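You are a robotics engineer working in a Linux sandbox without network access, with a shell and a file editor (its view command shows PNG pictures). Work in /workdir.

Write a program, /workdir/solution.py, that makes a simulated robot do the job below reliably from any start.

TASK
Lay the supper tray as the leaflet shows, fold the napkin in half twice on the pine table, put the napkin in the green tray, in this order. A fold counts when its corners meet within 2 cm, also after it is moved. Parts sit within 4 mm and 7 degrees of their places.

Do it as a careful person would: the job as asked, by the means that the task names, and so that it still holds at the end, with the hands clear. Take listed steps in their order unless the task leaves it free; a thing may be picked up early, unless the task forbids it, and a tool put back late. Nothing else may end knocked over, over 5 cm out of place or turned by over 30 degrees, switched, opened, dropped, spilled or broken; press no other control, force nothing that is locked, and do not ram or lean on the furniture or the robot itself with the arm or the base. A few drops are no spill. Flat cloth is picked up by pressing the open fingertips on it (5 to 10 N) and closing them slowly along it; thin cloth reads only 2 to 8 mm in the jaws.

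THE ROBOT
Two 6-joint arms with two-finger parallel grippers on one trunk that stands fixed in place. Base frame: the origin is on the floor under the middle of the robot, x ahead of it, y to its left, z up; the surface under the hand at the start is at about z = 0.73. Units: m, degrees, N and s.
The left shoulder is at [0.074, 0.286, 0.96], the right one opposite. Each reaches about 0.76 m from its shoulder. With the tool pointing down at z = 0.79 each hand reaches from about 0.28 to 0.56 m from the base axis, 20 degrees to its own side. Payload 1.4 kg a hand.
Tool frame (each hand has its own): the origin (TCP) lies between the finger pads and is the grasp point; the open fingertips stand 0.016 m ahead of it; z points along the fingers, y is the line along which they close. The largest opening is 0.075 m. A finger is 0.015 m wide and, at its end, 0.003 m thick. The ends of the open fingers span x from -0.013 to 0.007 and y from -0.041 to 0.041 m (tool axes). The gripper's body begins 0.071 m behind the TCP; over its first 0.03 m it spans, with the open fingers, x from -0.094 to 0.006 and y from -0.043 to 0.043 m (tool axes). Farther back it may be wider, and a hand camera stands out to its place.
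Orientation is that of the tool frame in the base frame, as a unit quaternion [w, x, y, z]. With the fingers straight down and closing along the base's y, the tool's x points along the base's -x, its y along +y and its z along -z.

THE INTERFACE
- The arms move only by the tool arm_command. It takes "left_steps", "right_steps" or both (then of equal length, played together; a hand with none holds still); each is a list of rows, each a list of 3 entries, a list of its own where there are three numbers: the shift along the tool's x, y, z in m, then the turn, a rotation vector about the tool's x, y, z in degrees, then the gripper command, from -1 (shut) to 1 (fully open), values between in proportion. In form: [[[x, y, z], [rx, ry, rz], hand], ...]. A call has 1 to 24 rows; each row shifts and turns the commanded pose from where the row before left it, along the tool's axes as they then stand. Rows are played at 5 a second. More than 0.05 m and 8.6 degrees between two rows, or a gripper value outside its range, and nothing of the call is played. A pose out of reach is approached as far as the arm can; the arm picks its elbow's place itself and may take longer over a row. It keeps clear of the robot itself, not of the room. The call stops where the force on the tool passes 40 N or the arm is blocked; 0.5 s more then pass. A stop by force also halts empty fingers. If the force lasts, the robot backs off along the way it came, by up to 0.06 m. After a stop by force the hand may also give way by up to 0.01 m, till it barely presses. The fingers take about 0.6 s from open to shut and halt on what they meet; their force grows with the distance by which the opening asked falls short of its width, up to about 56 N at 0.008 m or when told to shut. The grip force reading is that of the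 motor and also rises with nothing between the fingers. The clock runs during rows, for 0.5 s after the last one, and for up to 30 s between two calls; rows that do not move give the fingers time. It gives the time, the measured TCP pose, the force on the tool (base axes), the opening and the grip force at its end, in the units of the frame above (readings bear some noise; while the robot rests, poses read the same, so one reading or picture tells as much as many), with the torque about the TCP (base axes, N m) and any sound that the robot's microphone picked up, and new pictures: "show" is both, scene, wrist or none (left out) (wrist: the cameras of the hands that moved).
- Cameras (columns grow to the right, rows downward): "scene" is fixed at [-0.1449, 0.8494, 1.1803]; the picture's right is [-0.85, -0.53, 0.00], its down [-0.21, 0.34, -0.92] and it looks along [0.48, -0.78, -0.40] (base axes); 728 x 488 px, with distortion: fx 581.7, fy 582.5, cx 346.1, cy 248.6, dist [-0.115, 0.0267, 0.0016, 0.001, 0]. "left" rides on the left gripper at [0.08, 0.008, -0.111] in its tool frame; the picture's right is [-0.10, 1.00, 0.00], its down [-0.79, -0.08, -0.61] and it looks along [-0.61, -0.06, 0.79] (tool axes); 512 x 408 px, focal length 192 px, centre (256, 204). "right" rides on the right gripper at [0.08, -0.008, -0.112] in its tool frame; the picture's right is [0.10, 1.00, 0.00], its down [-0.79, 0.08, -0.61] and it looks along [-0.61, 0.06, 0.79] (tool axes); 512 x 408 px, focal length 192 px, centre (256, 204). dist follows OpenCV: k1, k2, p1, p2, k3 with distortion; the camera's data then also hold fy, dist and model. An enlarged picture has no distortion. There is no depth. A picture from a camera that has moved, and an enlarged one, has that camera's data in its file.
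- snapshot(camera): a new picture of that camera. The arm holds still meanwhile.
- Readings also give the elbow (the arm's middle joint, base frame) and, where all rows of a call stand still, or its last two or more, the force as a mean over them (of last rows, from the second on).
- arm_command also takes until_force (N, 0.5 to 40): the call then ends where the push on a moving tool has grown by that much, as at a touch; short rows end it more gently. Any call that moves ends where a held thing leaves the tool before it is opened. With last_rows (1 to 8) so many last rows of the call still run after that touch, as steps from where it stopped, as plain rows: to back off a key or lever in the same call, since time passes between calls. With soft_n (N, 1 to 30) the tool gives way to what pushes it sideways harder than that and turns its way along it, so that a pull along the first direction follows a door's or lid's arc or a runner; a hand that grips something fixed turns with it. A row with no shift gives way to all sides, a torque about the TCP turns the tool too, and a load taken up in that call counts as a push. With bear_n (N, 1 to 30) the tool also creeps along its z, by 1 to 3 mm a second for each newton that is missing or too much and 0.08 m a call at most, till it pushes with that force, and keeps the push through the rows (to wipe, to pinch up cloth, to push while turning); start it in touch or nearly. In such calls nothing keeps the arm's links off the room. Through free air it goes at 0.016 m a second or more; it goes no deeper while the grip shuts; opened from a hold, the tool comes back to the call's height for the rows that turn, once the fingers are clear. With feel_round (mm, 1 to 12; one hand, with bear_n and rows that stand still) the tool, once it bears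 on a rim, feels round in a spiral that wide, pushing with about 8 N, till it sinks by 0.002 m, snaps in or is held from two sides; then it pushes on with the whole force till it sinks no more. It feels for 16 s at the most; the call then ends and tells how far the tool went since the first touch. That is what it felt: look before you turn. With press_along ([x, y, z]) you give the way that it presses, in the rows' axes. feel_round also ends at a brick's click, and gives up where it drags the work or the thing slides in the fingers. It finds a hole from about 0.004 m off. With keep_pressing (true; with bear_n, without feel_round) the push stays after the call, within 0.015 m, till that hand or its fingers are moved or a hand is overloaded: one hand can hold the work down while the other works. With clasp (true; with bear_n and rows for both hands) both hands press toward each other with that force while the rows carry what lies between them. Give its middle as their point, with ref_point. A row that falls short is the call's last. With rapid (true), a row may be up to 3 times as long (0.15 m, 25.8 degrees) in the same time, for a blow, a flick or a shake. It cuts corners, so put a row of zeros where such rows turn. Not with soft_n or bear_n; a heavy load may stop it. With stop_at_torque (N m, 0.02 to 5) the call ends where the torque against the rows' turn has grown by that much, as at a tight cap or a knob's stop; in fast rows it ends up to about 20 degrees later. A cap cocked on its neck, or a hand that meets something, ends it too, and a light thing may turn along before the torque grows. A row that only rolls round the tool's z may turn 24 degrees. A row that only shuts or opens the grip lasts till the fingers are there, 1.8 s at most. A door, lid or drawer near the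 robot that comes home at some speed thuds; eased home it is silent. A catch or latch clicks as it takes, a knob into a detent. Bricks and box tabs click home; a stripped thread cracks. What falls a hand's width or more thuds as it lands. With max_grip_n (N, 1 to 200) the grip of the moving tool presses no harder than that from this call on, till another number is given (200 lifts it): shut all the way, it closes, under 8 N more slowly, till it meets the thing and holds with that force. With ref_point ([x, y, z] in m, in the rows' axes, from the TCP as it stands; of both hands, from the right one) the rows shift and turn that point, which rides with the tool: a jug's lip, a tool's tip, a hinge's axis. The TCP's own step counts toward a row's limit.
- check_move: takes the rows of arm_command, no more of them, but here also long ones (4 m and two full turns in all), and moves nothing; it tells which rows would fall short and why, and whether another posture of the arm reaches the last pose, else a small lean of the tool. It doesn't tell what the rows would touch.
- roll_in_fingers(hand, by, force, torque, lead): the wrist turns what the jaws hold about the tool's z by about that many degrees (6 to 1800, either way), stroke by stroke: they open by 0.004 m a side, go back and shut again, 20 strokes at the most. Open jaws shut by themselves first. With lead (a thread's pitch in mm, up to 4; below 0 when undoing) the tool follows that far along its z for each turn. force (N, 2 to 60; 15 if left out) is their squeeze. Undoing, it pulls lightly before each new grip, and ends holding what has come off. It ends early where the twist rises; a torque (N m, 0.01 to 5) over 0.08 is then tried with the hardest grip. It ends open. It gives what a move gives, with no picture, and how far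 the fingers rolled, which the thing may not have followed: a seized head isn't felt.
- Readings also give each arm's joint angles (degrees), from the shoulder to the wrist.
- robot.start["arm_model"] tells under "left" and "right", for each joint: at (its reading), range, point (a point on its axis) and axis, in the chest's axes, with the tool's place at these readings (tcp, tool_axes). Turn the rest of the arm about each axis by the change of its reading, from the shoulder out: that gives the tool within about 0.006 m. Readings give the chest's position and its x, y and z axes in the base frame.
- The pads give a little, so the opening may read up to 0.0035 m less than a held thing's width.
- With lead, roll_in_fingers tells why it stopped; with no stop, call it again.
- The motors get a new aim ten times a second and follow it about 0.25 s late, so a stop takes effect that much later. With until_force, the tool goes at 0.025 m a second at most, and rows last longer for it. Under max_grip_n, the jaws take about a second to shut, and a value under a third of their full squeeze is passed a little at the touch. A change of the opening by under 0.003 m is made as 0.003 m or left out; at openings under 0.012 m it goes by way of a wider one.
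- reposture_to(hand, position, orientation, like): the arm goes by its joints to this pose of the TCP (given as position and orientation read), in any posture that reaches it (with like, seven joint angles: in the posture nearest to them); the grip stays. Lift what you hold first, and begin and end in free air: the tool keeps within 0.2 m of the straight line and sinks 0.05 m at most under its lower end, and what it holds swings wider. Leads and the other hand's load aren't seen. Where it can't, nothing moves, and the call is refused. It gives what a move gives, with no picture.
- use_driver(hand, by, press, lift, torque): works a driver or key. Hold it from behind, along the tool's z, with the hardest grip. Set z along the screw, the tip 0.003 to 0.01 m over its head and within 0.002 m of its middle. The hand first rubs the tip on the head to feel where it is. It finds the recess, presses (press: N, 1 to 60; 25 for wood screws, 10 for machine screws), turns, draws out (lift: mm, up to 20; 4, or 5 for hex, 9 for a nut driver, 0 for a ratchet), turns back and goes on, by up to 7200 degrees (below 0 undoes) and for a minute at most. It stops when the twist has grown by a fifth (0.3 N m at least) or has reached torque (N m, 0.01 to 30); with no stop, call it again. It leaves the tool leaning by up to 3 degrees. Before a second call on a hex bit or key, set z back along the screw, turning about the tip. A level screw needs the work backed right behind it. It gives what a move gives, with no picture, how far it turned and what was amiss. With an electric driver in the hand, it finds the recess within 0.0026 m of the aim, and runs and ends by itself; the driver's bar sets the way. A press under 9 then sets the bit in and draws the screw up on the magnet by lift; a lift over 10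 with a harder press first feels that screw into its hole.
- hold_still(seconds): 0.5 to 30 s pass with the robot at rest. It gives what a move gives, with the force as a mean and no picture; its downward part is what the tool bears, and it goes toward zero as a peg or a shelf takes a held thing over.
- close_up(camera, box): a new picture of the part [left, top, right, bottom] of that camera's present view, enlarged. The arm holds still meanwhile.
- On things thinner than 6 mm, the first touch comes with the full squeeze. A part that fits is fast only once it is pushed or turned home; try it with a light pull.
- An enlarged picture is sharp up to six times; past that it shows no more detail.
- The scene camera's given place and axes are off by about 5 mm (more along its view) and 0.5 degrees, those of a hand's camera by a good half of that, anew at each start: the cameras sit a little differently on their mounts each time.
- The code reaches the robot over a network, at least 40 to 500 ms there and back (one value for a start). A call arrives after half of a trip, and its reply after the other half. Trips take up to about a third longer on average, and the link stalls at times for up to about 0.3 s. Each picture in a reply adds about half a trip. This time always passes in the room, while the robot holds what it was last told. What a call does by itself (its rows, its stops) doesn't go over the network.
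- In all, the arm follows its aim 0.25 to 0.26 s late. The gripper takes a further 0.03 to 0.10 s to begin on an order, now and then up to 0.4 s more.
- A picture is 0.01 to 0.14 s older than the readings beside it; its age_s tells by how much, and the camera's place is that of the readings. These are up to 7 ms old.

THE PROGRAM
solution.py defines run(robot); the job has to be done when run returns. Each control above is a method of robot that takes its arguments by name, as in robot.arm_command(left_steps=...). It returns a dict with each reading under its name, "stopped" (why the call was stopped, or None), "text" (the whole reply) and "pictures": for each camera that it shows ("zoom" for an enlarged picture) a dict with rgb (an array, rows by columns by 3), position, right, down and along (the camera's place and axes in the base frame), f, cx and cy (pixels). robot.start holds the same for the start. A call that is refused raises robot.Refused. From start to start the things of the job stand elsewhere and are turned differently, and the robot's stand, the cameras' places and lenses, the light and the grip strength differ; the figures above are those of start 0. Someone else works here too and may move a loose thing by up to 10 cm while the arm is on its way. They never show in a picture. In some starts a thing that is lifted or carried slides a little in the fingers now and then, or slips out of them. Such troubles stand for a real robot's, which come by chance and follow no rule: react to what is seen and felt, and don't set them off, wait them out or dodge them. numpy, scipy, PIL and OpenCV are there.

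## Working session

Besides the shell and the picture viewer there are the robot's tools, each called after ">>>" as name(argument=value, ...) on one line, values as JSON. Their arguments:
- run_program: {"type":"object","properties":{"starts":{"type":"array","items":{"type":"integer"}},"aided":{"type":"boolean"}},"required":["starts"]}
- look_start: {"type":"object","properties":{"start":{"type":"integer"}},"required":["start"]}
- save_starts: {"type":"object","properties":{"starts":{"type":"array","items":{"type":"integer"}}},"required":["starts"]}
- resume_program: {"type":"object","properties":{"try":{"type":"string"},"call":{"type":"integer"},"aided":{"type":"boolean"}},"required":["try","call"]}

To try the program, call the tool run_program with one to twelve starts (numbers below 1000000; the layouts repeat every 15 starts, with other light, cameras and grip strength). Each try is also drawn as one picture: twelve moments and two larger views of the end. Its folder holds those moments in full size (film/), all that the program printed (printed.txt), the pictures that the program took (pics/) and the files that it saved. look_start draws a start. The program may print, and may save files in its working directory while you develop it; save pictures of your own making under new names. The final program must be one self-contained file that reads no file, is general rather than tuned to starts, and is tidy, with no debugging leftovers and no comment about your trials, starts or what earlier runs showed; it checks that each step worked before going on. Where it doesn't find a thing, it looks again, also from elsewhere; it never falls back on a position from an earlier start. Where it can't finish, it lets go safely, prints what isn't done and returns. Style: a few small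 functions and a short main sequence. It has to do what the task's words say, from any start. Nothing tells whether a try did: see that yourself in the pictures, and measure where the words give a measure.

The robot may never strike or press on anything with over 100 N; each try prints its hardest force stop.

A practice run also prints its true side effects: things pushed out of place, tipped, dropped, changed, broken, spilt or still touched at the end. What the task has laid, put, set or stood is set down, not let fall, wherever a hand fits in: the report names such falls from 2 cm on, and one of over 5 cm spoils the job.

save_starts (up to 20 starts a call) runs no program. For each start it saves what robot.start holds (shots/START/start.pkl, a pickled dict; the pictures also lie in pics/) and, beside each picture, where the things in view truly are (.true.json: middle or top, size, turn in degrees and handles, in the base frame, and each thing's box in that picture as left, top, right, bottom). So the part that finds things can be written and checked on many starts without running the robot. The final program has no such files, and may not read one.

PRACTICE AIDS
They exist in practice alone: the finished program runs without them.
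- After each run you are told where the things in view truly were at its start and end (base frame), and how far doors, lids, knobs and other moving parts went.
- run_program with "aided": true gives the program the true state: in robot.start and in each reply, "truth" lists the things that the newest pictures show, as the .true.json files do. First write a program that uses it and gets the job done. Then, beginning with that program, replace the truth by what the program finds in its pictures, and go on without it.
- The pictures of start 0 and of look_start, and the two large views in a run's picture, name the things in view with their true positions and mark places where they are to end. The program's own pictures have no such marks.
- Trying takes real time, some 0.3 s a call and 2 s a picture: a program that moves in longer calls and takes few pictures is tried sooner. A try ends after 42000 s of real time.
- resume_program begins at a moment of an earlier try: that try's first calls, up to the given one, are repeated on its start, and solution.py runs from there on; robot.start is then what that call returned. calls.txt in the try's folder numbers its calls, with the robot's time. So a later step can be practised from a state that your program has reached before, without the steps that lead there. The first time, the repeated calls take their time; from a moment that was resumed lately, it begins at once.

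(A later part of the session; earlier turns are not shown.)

View /workdir/dev/m1.jpg

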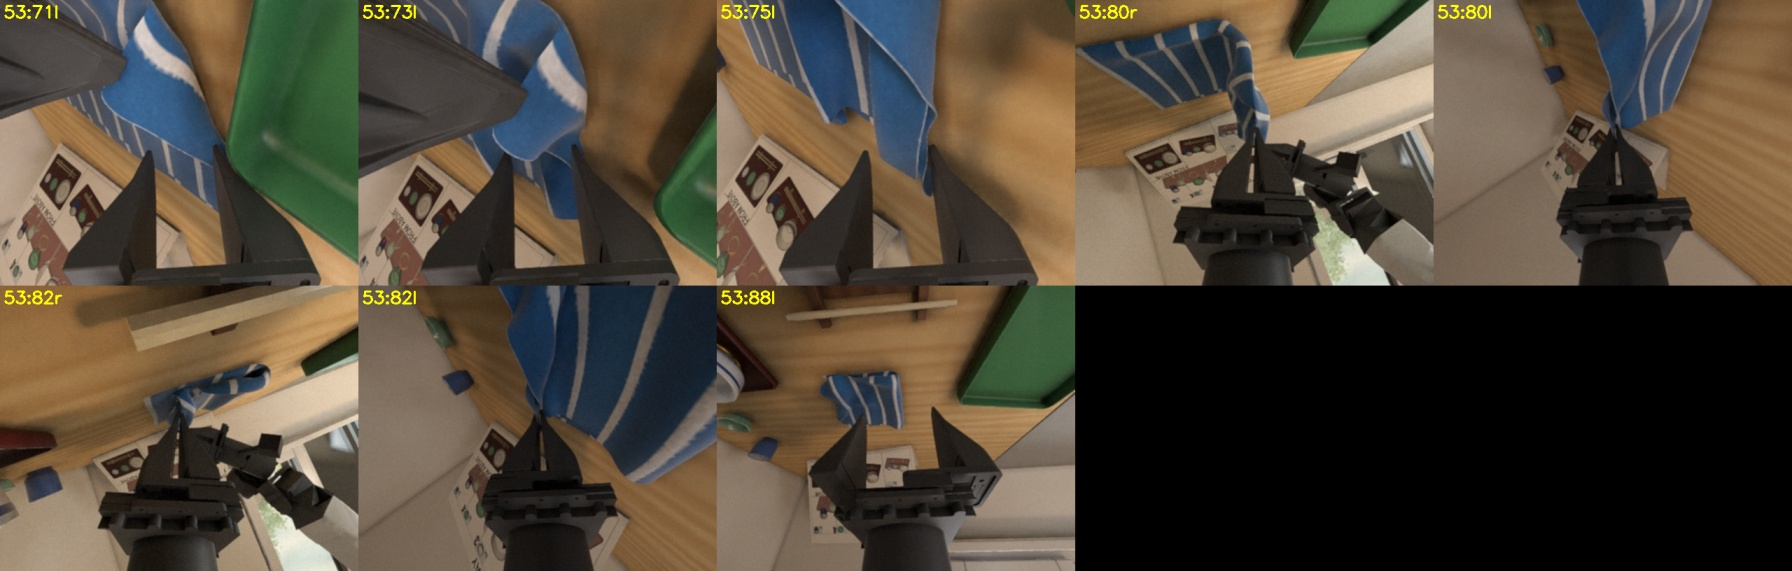

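```bash
cd /workdir; wc -l src/*.py dev/*.py
```

```text
   179 src/a_base.py
    96 src/b_models.py
   243 src/c_seeing.py
    91 src/d_moving.py
    66 src/e_survey.py
   142 src/f_finding.py
   138 src/g_laying.py
    40 src/h_touch.py
    14 dev/build.py
    68 dev/cal1.py
    36 dev/cal2.py
    31 dev/cal3.py
    32 dev/cal4.py
    32 dev/cal5.py
   115 dev/cl.py
    45 dev/cl2.py
    17 dev/col.py
    13 dev/cs.py
    20 dev/e1.py
   102 dev/e10.py
    37 dev/e10b.py
   123 dev/e11.py
    30 dev/e11b.py
   158 dev/e12.py
    42 dev/e12b.py
    18 dev/e13.py
   174 dev/e14.py
    30 dev/e14b.py
   200 dev/e15.py
    40 dev/e15b.py
    40 dev/e2.py
    25 dev/e3.py
    41 dev/e4.py
    69 dev/e5.py
    80 dev/e6.py
     6 dev/e7.py
    91 dev/e8.py
   100 dev/e9.py
     2 dev/ed.py
    70 dev/head.py
    15 dev/k1.py
    10 dev/k2.py
    16 dev/k3.py
    53 dev/lib0.py
    15 dev/mont.py
    12 dev/near.py
    50 dev/off.py
    15 dev/show.py
    17 dev/show2.py
    19 dev/t.py
    25 dev/t10.py
     7 dev/t11.py
    21 dev/t2.py
    14 dev/t20.py
    10 dev/t21.py
    24 dev/t22.py
    21 dev/t3.py
     8 dev/t4.py
    11 dev/t5.py
     9 dev/t6.py
    20 dev/t7.py
    22 dev/t8.py
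    16 dev/t9.py
    10 dev/tr.py
  3336 total
```

```bash
cd /workdir; cat src/a_base.py src/d_moving.py src/h_touch.py
```

```text
"""Lay the supper tray, fold the napkin twice and put it in the green tray.

The arms' readings are several degrees off, so each picture of a known thing
also refines a model of each arm's errors. All poses are 4 x 4 matrices in the
base frame, and are true poses unless they are called readings.
"""
import functools
import itertools
from collections import namedtuple

import cv2
import numpy as np
from scipy import ndimage, signal
from scipy.spatial.transform import Rotation

TABLE = 0.73
HANDS = ("left", "right")
WIDE = 0.075    # largest opening of the jaws
TIP = 0.016     # how far the fingertips stand ahead of the TCP
UP = np.array([0.0, 0.0, 1.0])


class Failed(Exception):
    """A step of the job could not be done."""


# ---------------------------------------------------------------- geometry

def unit(v):
    return v / np.maximum(np.linalg.norm(v, axis=-1, keepdims=True), 1e-12)


def turn(rotvec):
    return cv2.Rodrigues(np.array(rotvec, float))[0]


def turn_of(rotation):
    return Rotation.from_matrix(rotation).as_rotvec()


def pose(position=(0, 0, 0), rotation=np.eye(3)):
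    result = np.eye(4)
    result[:3, :3], result[:3, 3] = rotation, position
    return result


def flat_pose(x, y, z=TABLE, yaw=0.0):
    return pose((x, y, z), turn(UP * np.radians(yaw)))


def yaw_of(direction):
    return np.degrees(np.arctan2(direction[1], direction[0]))


def level(frame):
    return flat_pose(*frame[:3, 3], yaw_of(frame[:3, 0]))


def lean_of(frame):
    return np.degrees(np.arccos(np.clip(frame[2, 2], -1, 1)))


def apply(frame, points):
    return np.asarray(points) @ frame[:3, :3].T + frame[:3, 3]


def shifted(frame, by):
    return pose(frame[:3, 3] + by, frame[:3, :3])


def difference(a, b):
    """The shift and the turn, in base axes, that lead from pose a to pose b."""
    return np.r_[b[:3, 3] - a[:3, 3], turn_of(b[:3, :3] @ a[:3, :3].T)]


def advanced(frame, by):
    return pose(frame[:3, 3] + by[:3], turn(by[3:]) @ frame[:3, :3])


def pointing(yaw, tilt=0.0, roll=0.0):
    """Tool axes with the fingers leaning from straight down: by tilt toward yaw, by roll to the left of it."""
    return Rotation.from_euler("ZXY", [yaw, roll, 180 - tilt], degrees=True).as_matrix()


def tips_at(point, rotation):
    return pose(point - TIP * rotation[:, 2], rotation)


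def circle(radius, count=48):
    angles = np.linspace(0, 2 * np.pi, count, endpoint=False)
    return radius * np.c_[np.cos(angles), np.sin(angles), np.zeros(count)]


class Chain:
    """Kinematics of one arm; joint angles are in radians."""

    def __init__(self, model, chest):
        self.used = [j for j, axis in enumerate(model["axis"]) if any(axis)]
        self.axes = unit(np.array(model["axis"])[self.used])
        self.points = np.array(model["point"])[self.used] + chest
        self.home = np.radians(model["at"])[self.used]
        self.limits = np.radians(model["range"])[self.used]
        self.tool = pose(model["tcp"] + chest, turn(turn_of(np.transpose(model["tool_axes"]))))

    def forward(self, joints):
        """The tool's pose and its Jacobian."""
        frame, axes, points = np.eye(4), [], []
        for axis, point, angle in zip(self.axes, self.points, joints - self.home):
            axes.append(frame[:3, :3] @ axis)
            points.append(apply(frame, point))
            rotation = turn(axis * angle)
            frame = frame @ pose(point - rotation @ point, rotation)
        frame = frame @ self.tool
        return frame, np.c_[np.cross(axes, frame[:3, 3] - points), axes].T

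    def inverse(self, target, joints):
        """Joint angles that come nearest to the target, and the distance left over."""
        for _ in range(25):
            frame, jacobian = self.forward(joints)
            error = difference(frame, target)
            if np.abs(error).max() < 2e-5:
                break
            step = jacobian.T @ np.linalg.solve(jacobian @ jacobian.T + 1e-5 * np.eye(6), error)
            joints = joints + step * min(1.0, 0.5 / np.abs(step).max())
            joints[2] = max(joints[2], 0.02)
        return joints, np.linalg.norm(error)


class Estimate:
    """A Kalman filter over named groups of unknowns."""

    def __init__(self):
        self.mean, self.cov, self.slots = np.zeros(0), np.zeros((0, 0)), {}

    def reset(self, name, mean, sigma):
        if name not in self.slots:
            self.slots[name] = len(self.mean) + np.arange(len(sigma))
            self.mean = np.pad(self.mean, (0, len(sigma)))
            self.cov = np.pad(self.cov, (0, len(sigma)))
        self.fade(name, 0.0, sigma)
        self.mean[self.slots[name]] = mean

    def fade(self, name, kept, sigma):
        """Keep only a share of a group, and add new uncertainty to it."""
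        slot = self.slots[name]
        self.mean[slot] *= kept
        self.cov[slot] *= kept
        self.cov[:, slot] *= kept
        self.cov[slot, slot] += np.square(sigma)

    def get(self, name, mean=None):
        return (self.mean if mean is None else mean)[self.slots[name]]

    def put(self, name, frame, sigma):
        self.reset(name, np.r_[frame[:3, 3], turn_of(frame[:3, :3])], sigma)

    def where(self, name, mean=None):
        values = self.get(name, mean)
        return pose(values[:3], turn(values[3:]))

    def solve(self, residuals, names, mean, outlier):
        """A robust Gauss-Newton step from mean; the result is not yet taken over."""
        errors = residuals(mean)
        jacobian = np.zeros((len(errors), len(mean)))
        for i in np.concatenate([self.slots[name] for name in names]):
            nudged = mean.copy()
            nudged[i] += 1e-6
            jacobian[:, i] = (residuals(nudged) - errors) / 1e-6
        prior, step = np.linalg.inv(self.cov), np.zeros(len(mean))
        for scale in outlier * np.array([4, 2, 1, 1, 1]):
            weighted = jacobian.T / (1 + ((errors + jacobian @ step) / scale) ** 2) ** 2
            cov = np.linalg.inv(prior + weighted @ jacobian)
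            step = cov @ (prior @ (self.mean - mean) - weighted @ errors)
        return mean + step, (cov + cov.T) / 2

    def update(self, residuals, names, outlier):
        self.mean, self.cov = self.solve(residuals, names, self.mean, outlier)


# ---------------------------------------------------------------- moving

PLAY = np.radians(0.45)    # how far a joint at rest may lag behind its command


def row(begin, end, opening):
    step = np.linalg.inv(begin) @ end
    return [step[:3, 3].tolist(), np.degrees(turn_of(step[:3, :3])).tolist(),
            float(np.clip(2 * opening / WIDE - 1, -1, 1))]


def allowed(arm, path, opening):
    """Whether the arm can pass through these poses, with a little to spare toward the robot's body."""
    if min(map(arm.room, path)) < 1:
        return False
    readings = [arm.aim] + [arm.reading_for(shifted(target, (-0.005, 0, 0))) for target in path]
    steps = [row(a, b, opening) for a, b in zip(readings, readings[1:])]
    return "fall short" not in arm.robot.check_move(**{arm.hand + "_steps": steps})["text"]


def play(rows, **options):
    """Send each arm's rows of (reading, opening); the reply to the last call."""
    for first in range(0, max(map(len, rows.values())), 24):
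        steps = {}
        for arm, own in rows.items():
            for reading, arm.asked in own[first:first + 24]:
                steps.setdefault(arm.hand + "_steps", []).append(row(arm.aim, reading, arm.asked))
                arm.aim = reading
        reply = arm.robot.arm_command(**steps, **options)
        reply["stopped"] = reply["stopped"] or next((key for key in reply if "out of reach" in key), None)
        for arm in rows:
            arm.read(reply)
            jacobian = arm.chain.forward(arm.joints)[1]
            lag = np.clip(np.linalg.pinv(jacobian) @ difference(arm.reading, arm.aim), -PLAY, PLAY)
            if reply["stopped"]:
                arm.aim, arm.load = arm.reading, 0.0
            elif not arm.load:
                arm.aim = advanced(arm.reading, jacobian @ lag)
        if reply["stopped"]:
            break
    return reply


def move(paths, step=0.03, opening=None, **options):
    """Lead each arm through its poses, the arms in step with each other; the opening is for the last leg."""
    rows, stations = {arm: [(arm.aim, None)] for arm in paths}, list(zip(*paths.values()))
    for targets in stations:
        if min(arm.room(target) for arm, target in zip(paths, targets)) < 0:
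            raise Failed("a pose is out of reach")
        legs = {arm: (rows[arm][-1][0], difference(rows[arm][-1][0], arm.reading_for(target)))
                for arm, target in zip(paths, targets)}
        count = 1 + int(max(max(np.linalg.norm(way[:3]) / step, np.linalg.norm(way[3:]) / 0.14)
                            for _, way in legs.values()))
        for arm, (begin, way) in legs.items():
            jaws = opening if opening is not None and targets is stations[-1] else arm.asked
            rows[arm] += [(advanced(begin, way * (i + 1) / count), jaws) for i in range(count)]
    reply = play({arm: own[1:] for arm, own in rows.items()}, **options)
    if reply["stopped"] and "until_force" not in options:
        raise Failed(f"a move was stopped: {reply['stopped']}")
    return reply


def grip(arms, opening, count=1, **options):
    return play({arm: [(arm.aim, value) for value in np.linspace(arm.asked, opening, count + 1)[1:]]
                 for arm in arms}, **options)


def steer(targets):
    """A short move, reckoned from where the hands have got to, which makes up for the joints' friction."""
    errors = {arm: difference(arm.tool(), target) for arm, target in targets.items()}
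    count = 1 + int(max(np.linalg.norm(error * [1, 1, 1, 0.1, 0.1, 0.1]) for error in errors.values()) / 0.007)
    reply = play({arm: [(advanced(arm.aim, error * (i + 1) / count), arm.asked) for i in range(count)]
                  for arm, error in errors.items()})
    TRACE("steer", *[np.round(difference(t, a.tool())[:3] * 1e3, 1) for a, t in targets.items()])  # DEV
    if reply["stopped"]:
        raise Failed(f"a move was stopped: {reply['stopped']}")


def glance(arm, around=None):
    """A new picture from this hand: all of its view, or enlarged to just hold the points."""
    if around is None:
        return View(arm, arm.robot.snapshot(camera=arm.hand)["pictures"][arm.hand])
    lens = arm.robot.start["pictures"][arm.hand]
    size = np.array(lens["rgb"].shape[1::-1])
    local = apply(np.linalg.inv(arm.tool() @ arm.camera_in_tool()), around)
    pixels = lens["f"] * local[:, :2] / np.maximum(local[:, 2:], 1e-3) + [lens["cx"], lens["cy"]]
    low = np.clip(pixels.min(axis=0), 0, size - 64)
    box = np.r_[low, np.clip(pixels.max(axis=0), low + 64, size)]
    return View(arm, arm.robot.close_up(camera=arm.hand, box=[int(v) for v in box])["pictures"]["zoom"])


# ---------------------------------------------------------------- touching the cloth

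STIFFNESS = np.array([80, 80, 80, 11, 10, 10])    # of the joints, in N m for each radian
CLOTH = 0.0013


def tip(arm):
    return apply(arm.tool(), (0, 0, TIP))


def bearing(arm, target, force):
    """The command under which the fingertips, held up at this pose, press straight down with that force."""
    joints = arm.joints_for(target)[0]
    jacobian = arm.chain.forward(joints + arm.estimate.get(arm.hand)[:6])[1]
    torques = jacobian.T @ np.r_[-force * UP, np.cross(TIP * target[:3, 2], -force * UP)]
    return arm.chain.forward(joints + torques / STIFFNESS)[0]


def stroke(plans, **options):
    """Lead each arm through its rows of (pose, opening, downward force)."""
    if min(arm.room(target) for arm, plan in plans.items() for target, _, _ in plan) < 0:
        raise Failed("a pose is out of reach")
    for arm, plan in plans.items():
        arm.load = max(arm.load, *(force for _, _, force in plan))
    reply = play({arm: [(bearing(arm, target, force), opening) for target, opening, force in plan]
                  for arm, plan in plans.items()}, **options)
    if reply["stopped"]:
        raise Failed(f"a stroke was stopped: {reply['stopped']}")
    for arm, plan in plans.items():
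        arm.load = plan[-1][2]
    return reply


def feel_height(arm, height):
    """Take in that the fingertips rest this high above the table."""
    def residuals(mean):
        return (apply(arm.tool(mean=mean), (0, 0, TIP))[2:] - TABLE - height) / 0.0006
    arm.estimate.update(residuals, [arm.hand, arm.slack], 12)
```

```bash
cd /workdir; cat dev/cl.py dev/cl2.py dev/head.py
```

```text
flat=lambda p:A([p[0],p[1],TABLE])
X,Y=np.eye(3)[:2]
def least_tilt(arm,points,yaw,lo=0):
    for tilt in range(lo,51,5):
        if all(arm.room(tips_at(p,pointing(yaw,tilt)))>15 for p in points): return tilt
    raise Failed('no tilt')
def lean(R,d,a): return turn(np.cross(d,UP)*np.radians(a))@R
def leaned(arm,p,R,d,lo=0):
    for a in (*range(lo,61,5),*range(lo,-40,-5)):
        t=tips_at(p,lean(R,d,a))
        if arm.room(t)>10: return t
    raise Failed('no lean')
def finger_at(p,R,side,w):
    return tips_at(p-R[:,1]*np.sign(R[:,1]@side)*w/2,R)
_move=move
def move(paths,**k):
    try: return _move(paths,**k)
    except Failed as e:
        if 'held thing' not in str(e) or min(a.opening for a in paths)<.0005: raise
        print('HELD again',[round(a.opening*1e3,1) for a in paths]); return _move({a:p[-1:] for a,p in paths.items()},**k)
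def lift(aa,h=.06,**k): move({a:[shifted(a.tool(),UP*h)] for a in aa},step=.015,**k)
def tips(aa):
    for a in aa: a.robot.close_up(camera=a.hand,box=[126,70,386,278])
def hover(G,w):
    x=move({a:[shifted(g,UP*.055)] for a,g in G.items()},opening=w,show='wrist')
    for a in G:
        v=View(a,x['pictures'][a.hand])
        for nm in TRAYS: fit(v,nm,.007)
def pinch(G,w,F=9,n=10,hs=(.025,.011),show='none'):
    arms=list(G)
    for h in hs: steer({a:shifted(g,UP*h) for a,g in G.items()})
    o=dict(bear_n=F,press_along=(-arms[0].tool()[2,:3]).tolist())
    grip(arms,w,7,**o,max_grip_n=200)
    for a in arms: d=difference(G[a],a.tool()); print('touch',(d[:3]*1e3).round(1),np.degrees(d[3:]).round(1))
    for _ in range(3):
        x=grip(arms,0,n,**o,show=show)
        if not x['stopped']: break
        for a in arms: a.asked=a.opening
        n=2+int(arms[0].opening/.006)
    for a in arms: d=difference(G[a],a.tool()); print('touch1',(d[:3]*1e3).round(1),np.degrees(d[3:]).round(1))
    print('HELD',[round(a.opening*1e3,1) for a in arms])
    if min(a.opening for a in arms)<.0004: raise Failed('empty')
def scoop(E,s,m=.012,thick=.0013,F=5,n=8,TH=0):
    arms=list(E); w=s+m
    def P(a,k):
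        e,nn,R=E[a]; return finger_at(e+nn*(m-w*k),lean(R,-nn,np.degrees(thick/w)+TH*k**3),nn,w*(1-k))
    hover({a:P(a,0) for a in arms},w)
    for h in(.025,.01): steer({a:shifted(P(a,0),UP*h) for a in arms})
    o=dict(bear_n=F,press_along=(-arms[0].tool()[2,:3]).tolist())
    grip(arms,w,7,**o,max_grip_n=200); tips(arms)
    for _ in range(3):
        k0=max(0,1-max(a.opening for a in arms)/w)
        x=play({a:[(advanced(a.aim,difference(P(a,k0),P(a,k))),w*(1-k)) for k in np.linspace(k0,1,2+int(n*(1-k0)))[1:]] for a in arms},**o)
        if not x['stopped']: break
    tips(arms)
    print('HELD',[round(a.opening*1e3,1) for a in arms])
    if min(a.opening for a in arms)<.0004: raise Failed('empty')
def begin(r,bowl=1):
    est=Estimate(); arms=[Arm(r,h,est) for h in HANDS]; r.arms=arms
    survey(arms); left,right=arms
    if bowl:
        move({left:[lookout(.33,.4,.93,0,0)]}); search(right,list(VESSELS)); lay(right,'rice bowl')
        travel(right,lookout(.36,-.2,.88,80,10),WIDE); move({left:[lookout(.36,.22,.88,-80,10)]})
    W=est.where('tray')@np.linalg.inv(flat_pose(*r.T['supper tray']['centre'][:2]))
    def nap(tag=''):
        t=r.T['napkin']; C=A(t['own_corners']); print('  napkin',tag,t['own_corners'],t['top_z'],t['lies_open'],'d',[round(np.linalg.norm(C[i]-C[j])*1e3) for i,j in((0,3),(1,2),(0,1),(2,3),(0,2),(1,3))]); return apply(W,C)
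    k={198:30,-1846:35,-712:37,173:38,-3108:45,-880:50,-590:52,2134:53,-113: 60, 111: 67, 174: 68, 30: 75, 434: 82, 185: 83}.get(round(r.start['pictures']['scene']['position'][0]*1e4))
    return est,arms,nap,k

def ease(arms,h=.002):
    z={a:tip(a)[2]+h for a in arms}; st=.012
    for _ in range(12):
        low=[a for a in arms if tip(a)[2]<z[a]]
        if not low: break
        play({a:[(shifted(a.aim,UP*st),a.asked)] for a in low}); st=.005
    print('eased',_,[round((tip(a)[2]-TABLE)*1e3,1) for a in arms])
def pinch2(G,w,F,rest,nap):
    arms=list(G)
    for h in(.025,.011): steer({a:shifted(g,UP*h) for a,g in G.items()})
    o=dict(bear_n=F,press_along=(-arms[0].tool()[2,:3]).tolist())
    grip(arms,w,7,**o,max_grip_n=200); grip(arms,rest,7,**o); nap('gather')
    ease(arms); nap('eased'); grip(arms,0,4,show='wrist')
    print('HELD',[round(a.opening*1e3,1) for a in arms])
    if min(a.opening for a in arms)<.0004: raise Failed('empty')
def green_edge(est): return apply(est.where('green tray'),np.c_[rectangle(.102,.102),np.zeros(4)])[:,1].min()
def fold1(arms,nap,w1=.056,F1=8,rest=.02,IN=.015):
    left,right=arms; sg={left:1,right:-1}; est=left.estimate
    C=nap(); ml,mr=flat((C[1]+C[2])/2),flat((C[0]+C[3])/2); u=unit(ml-mr); d=np.cross(u,UP); c=(ml+mr)/2
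    p={a:c+sg[a]*u*(.161-IN) for a in arms}
    tilt=max(least_tilt(a,[p[a]+UP*.06],yaw_of(-sg[a]*u),5) for a in arms)
    R={a:pointing(yaw_of(-sg[a]*u),tilt) for a in arms}; G={a:tips_at(p[a],R[a]) for a in arms}
    hover(G,w1); pinch2(G,w1,F1,rest,nap); C=nap('pinched')
    print('asym',[round(((C[i]+C[j])/2-tip(a))@d*2e3) for a,i,j in((left,1,2),(right,0,3))])
    move({a:[shifted(a.tool(),UP*.04),leaned(a,p[a]+UP*.175,R[a],d)] for a in arms},step=.02)
    xf=est.where('tray')[0,3]+.10; yc=green_edge(est)-.035-.161
    R={a:pointing(-sg[a]*90,tilt) for a in arms}
    at=lambda a,s,h,lo=0:leaned(a,A([xf+s,yc+sg[a]*(.161-IN),TABLE+h]),R[a],X,lo)
    far=min(.25,.70-xf); print('xf',xf,yc,far)
    move({a:[at(a,far,.165,40)] for a in arms},step=.02); nap('hang1')
    move({a:[at(a,far-.01,.15,40),at(a,.10,.10,40),at(a,.03,.03,40),at(a,0,.012,40)] for a in arms},step=.02)
    move({a:[at(a,-.003,.016,40)] for a in arms},opening=.02); move({a:[at(a,-.04,.06,40)] for a in arms},step=.015)
    return nap('FOLD1')
def scoop2(a,e,nn,R,s,m,F,cap,thick=.0022,n=8):
    w=s+m
    def P(k): return finger_at(e+nn*(m-w*k),lean(R,-nn,min(cap,np.degrees(thick/(w*(1-k)+.003)))),nn,w*(1-k))
    hover({a:P(0)},w)
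    for h in(.025,.01): steer({a:shifted(P(0),UP*h)})
    o=dict(bear_n=F,press_along=(-a.tool()[2,:3]).tolist())
    grip([a],w,7,**o,max_grip_n=200); tips([a])
    for _ in range(3):
        k0=max(0,1-a.opening/w)
        x=play({a:[(advanced(a.aim,difference(P(k0),P(k))),w*(1-k)) for k in np.linspace(k0,1,2+int(n*(1-k0)))[1:]]},**o)
        if not x['stopped']: break
    dd=difference(P(1),a.tool()); print('drift',(dd[:3]*1e3).round(1),np.degrees(dd[3:]).round(1))
    tips([a]); print('HELD',round(a.opening*1e3,1))
def drift(G,tag): print(tag,*['%s%s'%((d[:3]*1e3).round(1),np.degrees(d[3:]).round(1)) for d in(difference(g,a.tool()) for a,g in G.items())])
def gather(G,w,F,amount=.03,th=CLOTH,up=.008,n=6):
    """G: tips on the table"""
    G={a:shifted(g,UP*th) for a,g in G.items()}
    move({a:[shifted(g,UP*.022)] for a,g in G.items()},opening=w,step=.02,max_grip_n=200)
    stroke({a:[(shifted(g,UP*h),w,f) for h,f in((.012,0),(.005,0),(0,0),(0,F/3),(0,F*2/3),(0,F))] for a,g in G.items()}); drift(G,'touch')
    for a in G: feel_height(a,th)
    stroke({a:[(g,o,F) for o in np.linspace(w,w-amount,n+1)[1:]] for a,g in G.items()}); drift(G,'touch1'); print('open',[round(a.opening*1e3,1) for a in G])
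    return stroke({a:[(shifted(g,UP*h),w-amount,f) for h,f in((0,F/2),(0,0),(up/2,0),(up,0))] for a,g in G.items()})
def shut(G,h=.006,**k):
    if max(abs(tip(a)[2]-TABLE-h) for a in G)>.0015: steer({a:shifted(a.tool(),UP*(TABLE+h-tip(a)[2])) for a in G})
    grip(list(G),0,4,**k); print('HELD',[round(a.opening*1e3,1) for a in G],[float(round((tip(a)[2]-TABLE)*1e3,1)) for a in G])
    if min(a.opening for a in G)<.0004: raise Failed('empty')
def fold1(arms,nap,w1=.053,F1=8,amount=.031,IN=.015,LE=25):
    left,right=arms; sg={left:1,right:-1}; est=left.estimate
    C=nap(); ml,mr=flat((C[1]+C[2])/2),flat((C[0]+C[3])/2); u=unit(ml-mr); d=np.cross(u,UP); c=(ml+mr)/2
    p={a:c+sg[a]*u*(.161-IN) for a in arms}
    tilt=max(least_tilt(a,[p[a]+UP*.06],yaw_of(-sg[a]*u),5) for a in arms)
    R={a:pointing(yaw_of(-sg[a]*u),tilt) for a in arms}; G={a:tips_at(p[a],R[a]) for a in arms}
    hover(G,w1); gather(G,w1,F1,amount); nap('gather'); shut(G,show='wrist'); C=nap('pinched')
    move({a:[shifted(a.tool(),UP*.04),leaned(a,p[a]+UP*.175,R[a],d)] for a in arms},step=.02)
    xf=est.where('tray')[0,3]+.11; yc=green_edge(est)-.035-.161
    R={a:pointing(-sg[a]*90,tilt) for a in arms}
    at=lambda a,s,h,lo=0:leaned(a,A([xf+s,yc+sg[a]*(.162-IN),TABLE+h]),R[a],X,lo)
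    far=min(.25,.70-xf); print('xf',xf,yc,far)
    move({a:[at(a,far,.165,40)] for a in arms},step=.02); nap('hang1')
    move({a:[at(a,far-.01,.15,40),at(a,.10,.10,40),at(a,.03,.03,LE),at(a,0,.012,LE)] for a in arms},step=.02)
    move({a:[at(a,-.002,.016,LE)] for a in arms},opening=.016); move({a:[at(a,-.008,.04,LE),at(a,0,.09,LE)] for a in arms},step=.015,show='wrist')
    return nap('FOLD1')
def scoop3(a,e,nn,R,s=.047,m=.012,F=6,rest=.022,th=.0024):
    w=s+m
    P=lambda o:finger_at(e-nn*s+UP*th,lean(R,-nn,np.degrees(th/(o+.003))),-nn,o)
    hover({a:P(w)},w); move({a:[shifted(P(w),UP*.02)]},max_grip_n=200)
    stroke({a:[(shifted(P(w),UP*h),w,f) for h,f in((.012,0),(.005,0),(0,0),(0,F/2),(0,F))]}); drift({a:P(w)},'touch'); feel_height(a,th/2); tips([a])
    stroke({a:[(P(o),o,F) for o in np.linspace(w,rest,8)[1:]]}); drift({a:P(rest)},'touch1'); tips([a])
    stroke({a:[(shifted(P(rest),UP*h),rest,f) for h,f in((0,F/2),(0,0),(.004,0))]}); shut([a],.005)
def under(a,path,nn,R,w=.035,F=1.5):
    """slide the lower finger over the table along path, then shut on it"""
    pt=lambda p,h=0,o=w:finger_at(p+UP*(h+.002),R,nn,o)
    move({a:[pt(path[0],.025)]},opening=w)
    stroke({a:[(pt(path[0],h),w,f) for h,f in((.014,0),(.006,0),(0,0),(0,F),(0,F))]}); drift({a:pt(path[0])},'touch'); tips([a])
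    for p,q in zip(path,path[1:]):
        stroke({a:[(pt(x),w,F) for x in np.linspace(p,q,2+int(np.linalg.norm(q-p)/.008))[1:]]}); drift({a:pt(q)},'slid'); tips([a])
    stroke({a:[(pt(q,0,o),o,F*o/w) for o in np.linspace(w,0,7)[1:]]}); print('HELD',round(a.opening*1e3,1))
    if a.opening<.0004: raise Failed('empty')


# ================================================================ dev harness
import sys, pickle, time, traceback, base64, zlib
np.set_printoptions(linewidth=200, suppress=True, precision=4)
A = np.array
class Rec:
    def __init__(s, robot):
        s.r = robot; s.start = robot.start; s.Refused = robot.Refused; s.log = [('start', {}, robot.start, None)]; s.last = dict(robot.start); s.arms = []; s.T = {}; s.note(robot.start); s.extra = {}
    def note(s, r):
        st = [t for t in r.get('truth') or [] if t['name'] == 'long chopstick']
        if st: s.T['sticks'] = st
        for t in r.get('truth') or []: s.T[t['name']] = t
    def state(s):
        if not s.arms: return None
        e = s.arms[0].estimate
        return pickle.dumps((e.__dict__, [{k: v for k, v in a.__dict__.items() if k not in ('robot', 'estimate', 'chain')} for a in s.arms], s.extra))
    def __getattr__(s, n):
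        def f(**k):
            st = s.state()
            r = getattr(s.r, n)(**k); s.last.update(r); s.note(r)
            q = dict(r); q['pictures'] = {c: {**p, 'rgb': cv2.imencode('.png', p['rgb'])[1].ravel()} for c, p in (r.get('pictures') or {}).items()}
            s.log.append((n, k, q, st))
            o = {a: b for a, b in k.items() if not a.endswith('_steps')}
            if 't' in r and n != 'snapshot':
                print('#%d t=%.1f' % (len(s.log) - 1, r['t']), o or '', r.get('stopped') or '', *['%s%d %s F%s o=%.1f g=%.0f' % (h[0], len(k[h + '_steps']), np.round(r[h + '_position'], 3), r[h + '_force'], r[h + '_opening'] * 1e3, r[h + '_grip_force']) for h in HANDS if h + '_steps' in k])
            elif n == 'check_move': 'fall short' in r['text'] and print('#%d' % (len(s.log) - 1), r['text'][:110])
            else: print('#%d' % (len(s.log) - 1), n, o)
            return r
        return f
REC = [None]
def TRACE(kind, *a):
    if kind == 'fit':
        view, name, mean, points, pixels, found, matched, res = a
        d = difference(view.arm.tool(), view.arm.tool(mean=mean)); e = view.arm.estimate
        print('   fit', view.arm.hand[0], name, len(found), int(found.sum()), int(matched), round(float(np.median(abs(res))), 2), 'arm', np.round(d[:3] * 1e3, 1), np.round(np.degrees(d[3:]), 1), 'at', np.round(e.get(name, mean)[:3], 4), np.round(np.degrees(e.get(name, mean)[3:]), 1))
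    elif kind == 'arms': REC[0].arms = a[0]
    elif kind == 'picture': a[0].robot.snapshot(camera=a[0].hand); TRACE('error', *a)
    elif kind == 'error':
        arm, n = a; e = arm.estimate; T = REC[0].T
        if 'supper tray' not in T: return
        tr = T['supper tray']; W = np.linalg.inv(flat_pose(*tr['centre'][:2], TABLE, tr['yaw'] + 90)); L = np.linalg.inv(e.where('tray')) @ e.where(n)
        h = VESSELS[n].height / 2 if n in VESSELS else 0; c = apply(L, [0, 0, h])
        t = T[n] if n in VESSELS else min(T['sticks'], key=lambda t: np.linalg.norm(apply(W, t['centre']) - c))
        print('   ERR', n, 'est-true', np.round((c - apply(W, t['centre'])) * 1e3, 1), 'true-place', np.round((apply(W, t['centre']) - PLACES[n] - UP * h) * 1e3, 1), 'tilt', round(lean_of(L), 1), t.get('tilt'), 'yaw', round(yaw_of(L[:3, 0]), 1), t.get('yaw'))
    elif kind == 'scene': scene_zoom(*a)
    elif kind == 'truth':
        for n in a:
            t = REC[0].T.get(n)
            for t in (t if isinstance(t, list) else [t] if t else []): print('   TRUTH', n, {k: v for k, v in t.items() if k not in ('name', 'box', 'size', 'corners')})
    else: print('  ', kind, *a)
def scene_zoom(p, w):
    r = REC[0]; c = r.start['pictures']['scene']; d = A(p) - c['position']
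    x, y = d @ c['right'] / (d @ c['along']), d @ c['down'] / (d @ c['along']); s = 1 + c['dist'][0] * (x * x + y * y)
    u = A([c['f'] * x * s + c['cx'], c['f'] * y * s + c['cy']]); h = w * c['f'] / np.linalg.norm(d); H, W = c['rgb'].shape[:2]
    try: r.close_up(camera='scene', box=[int(max(0, u[0] - h)), int(max(0, u[1] - h * .67)), int(min(W, u[0] + h)), int(min(H, u[1] + h * .67))])
    except r.Refused as e: print(e)
def restore(rec, blob):
    start, state = pickle.loads(zlib.decompress(base64.b64decode(blob))); now = rec.start; rec.start = start
    e, arms_state, rec.extra = pickle.loads(state); est = Estimate(); arms = [Arm(rec, h, est) for h in HANDS]; est.__dict__.update(e)
    for a, d in zip(arms, arms_state): a.__dict__.update(d)
    rec.arms = arms
    return arms
_run = globals().get('run')
def run(robot):
    sys.stdout = open('out.txt', 'w', buffering=1)
    rec = REC[0] = Rec(robot); t0 = time.time(); c0 = time.process_time()
    try: (globals().get('main') or _run)(rec)
    except Exception: traceback.print_exc(file=sys.stdout)
    finally: pickle.dump(rec.log, open('log.pkl', 'wb')); print('wall', time.time() - t0, 'cpu', time.process_time() - c0)
```

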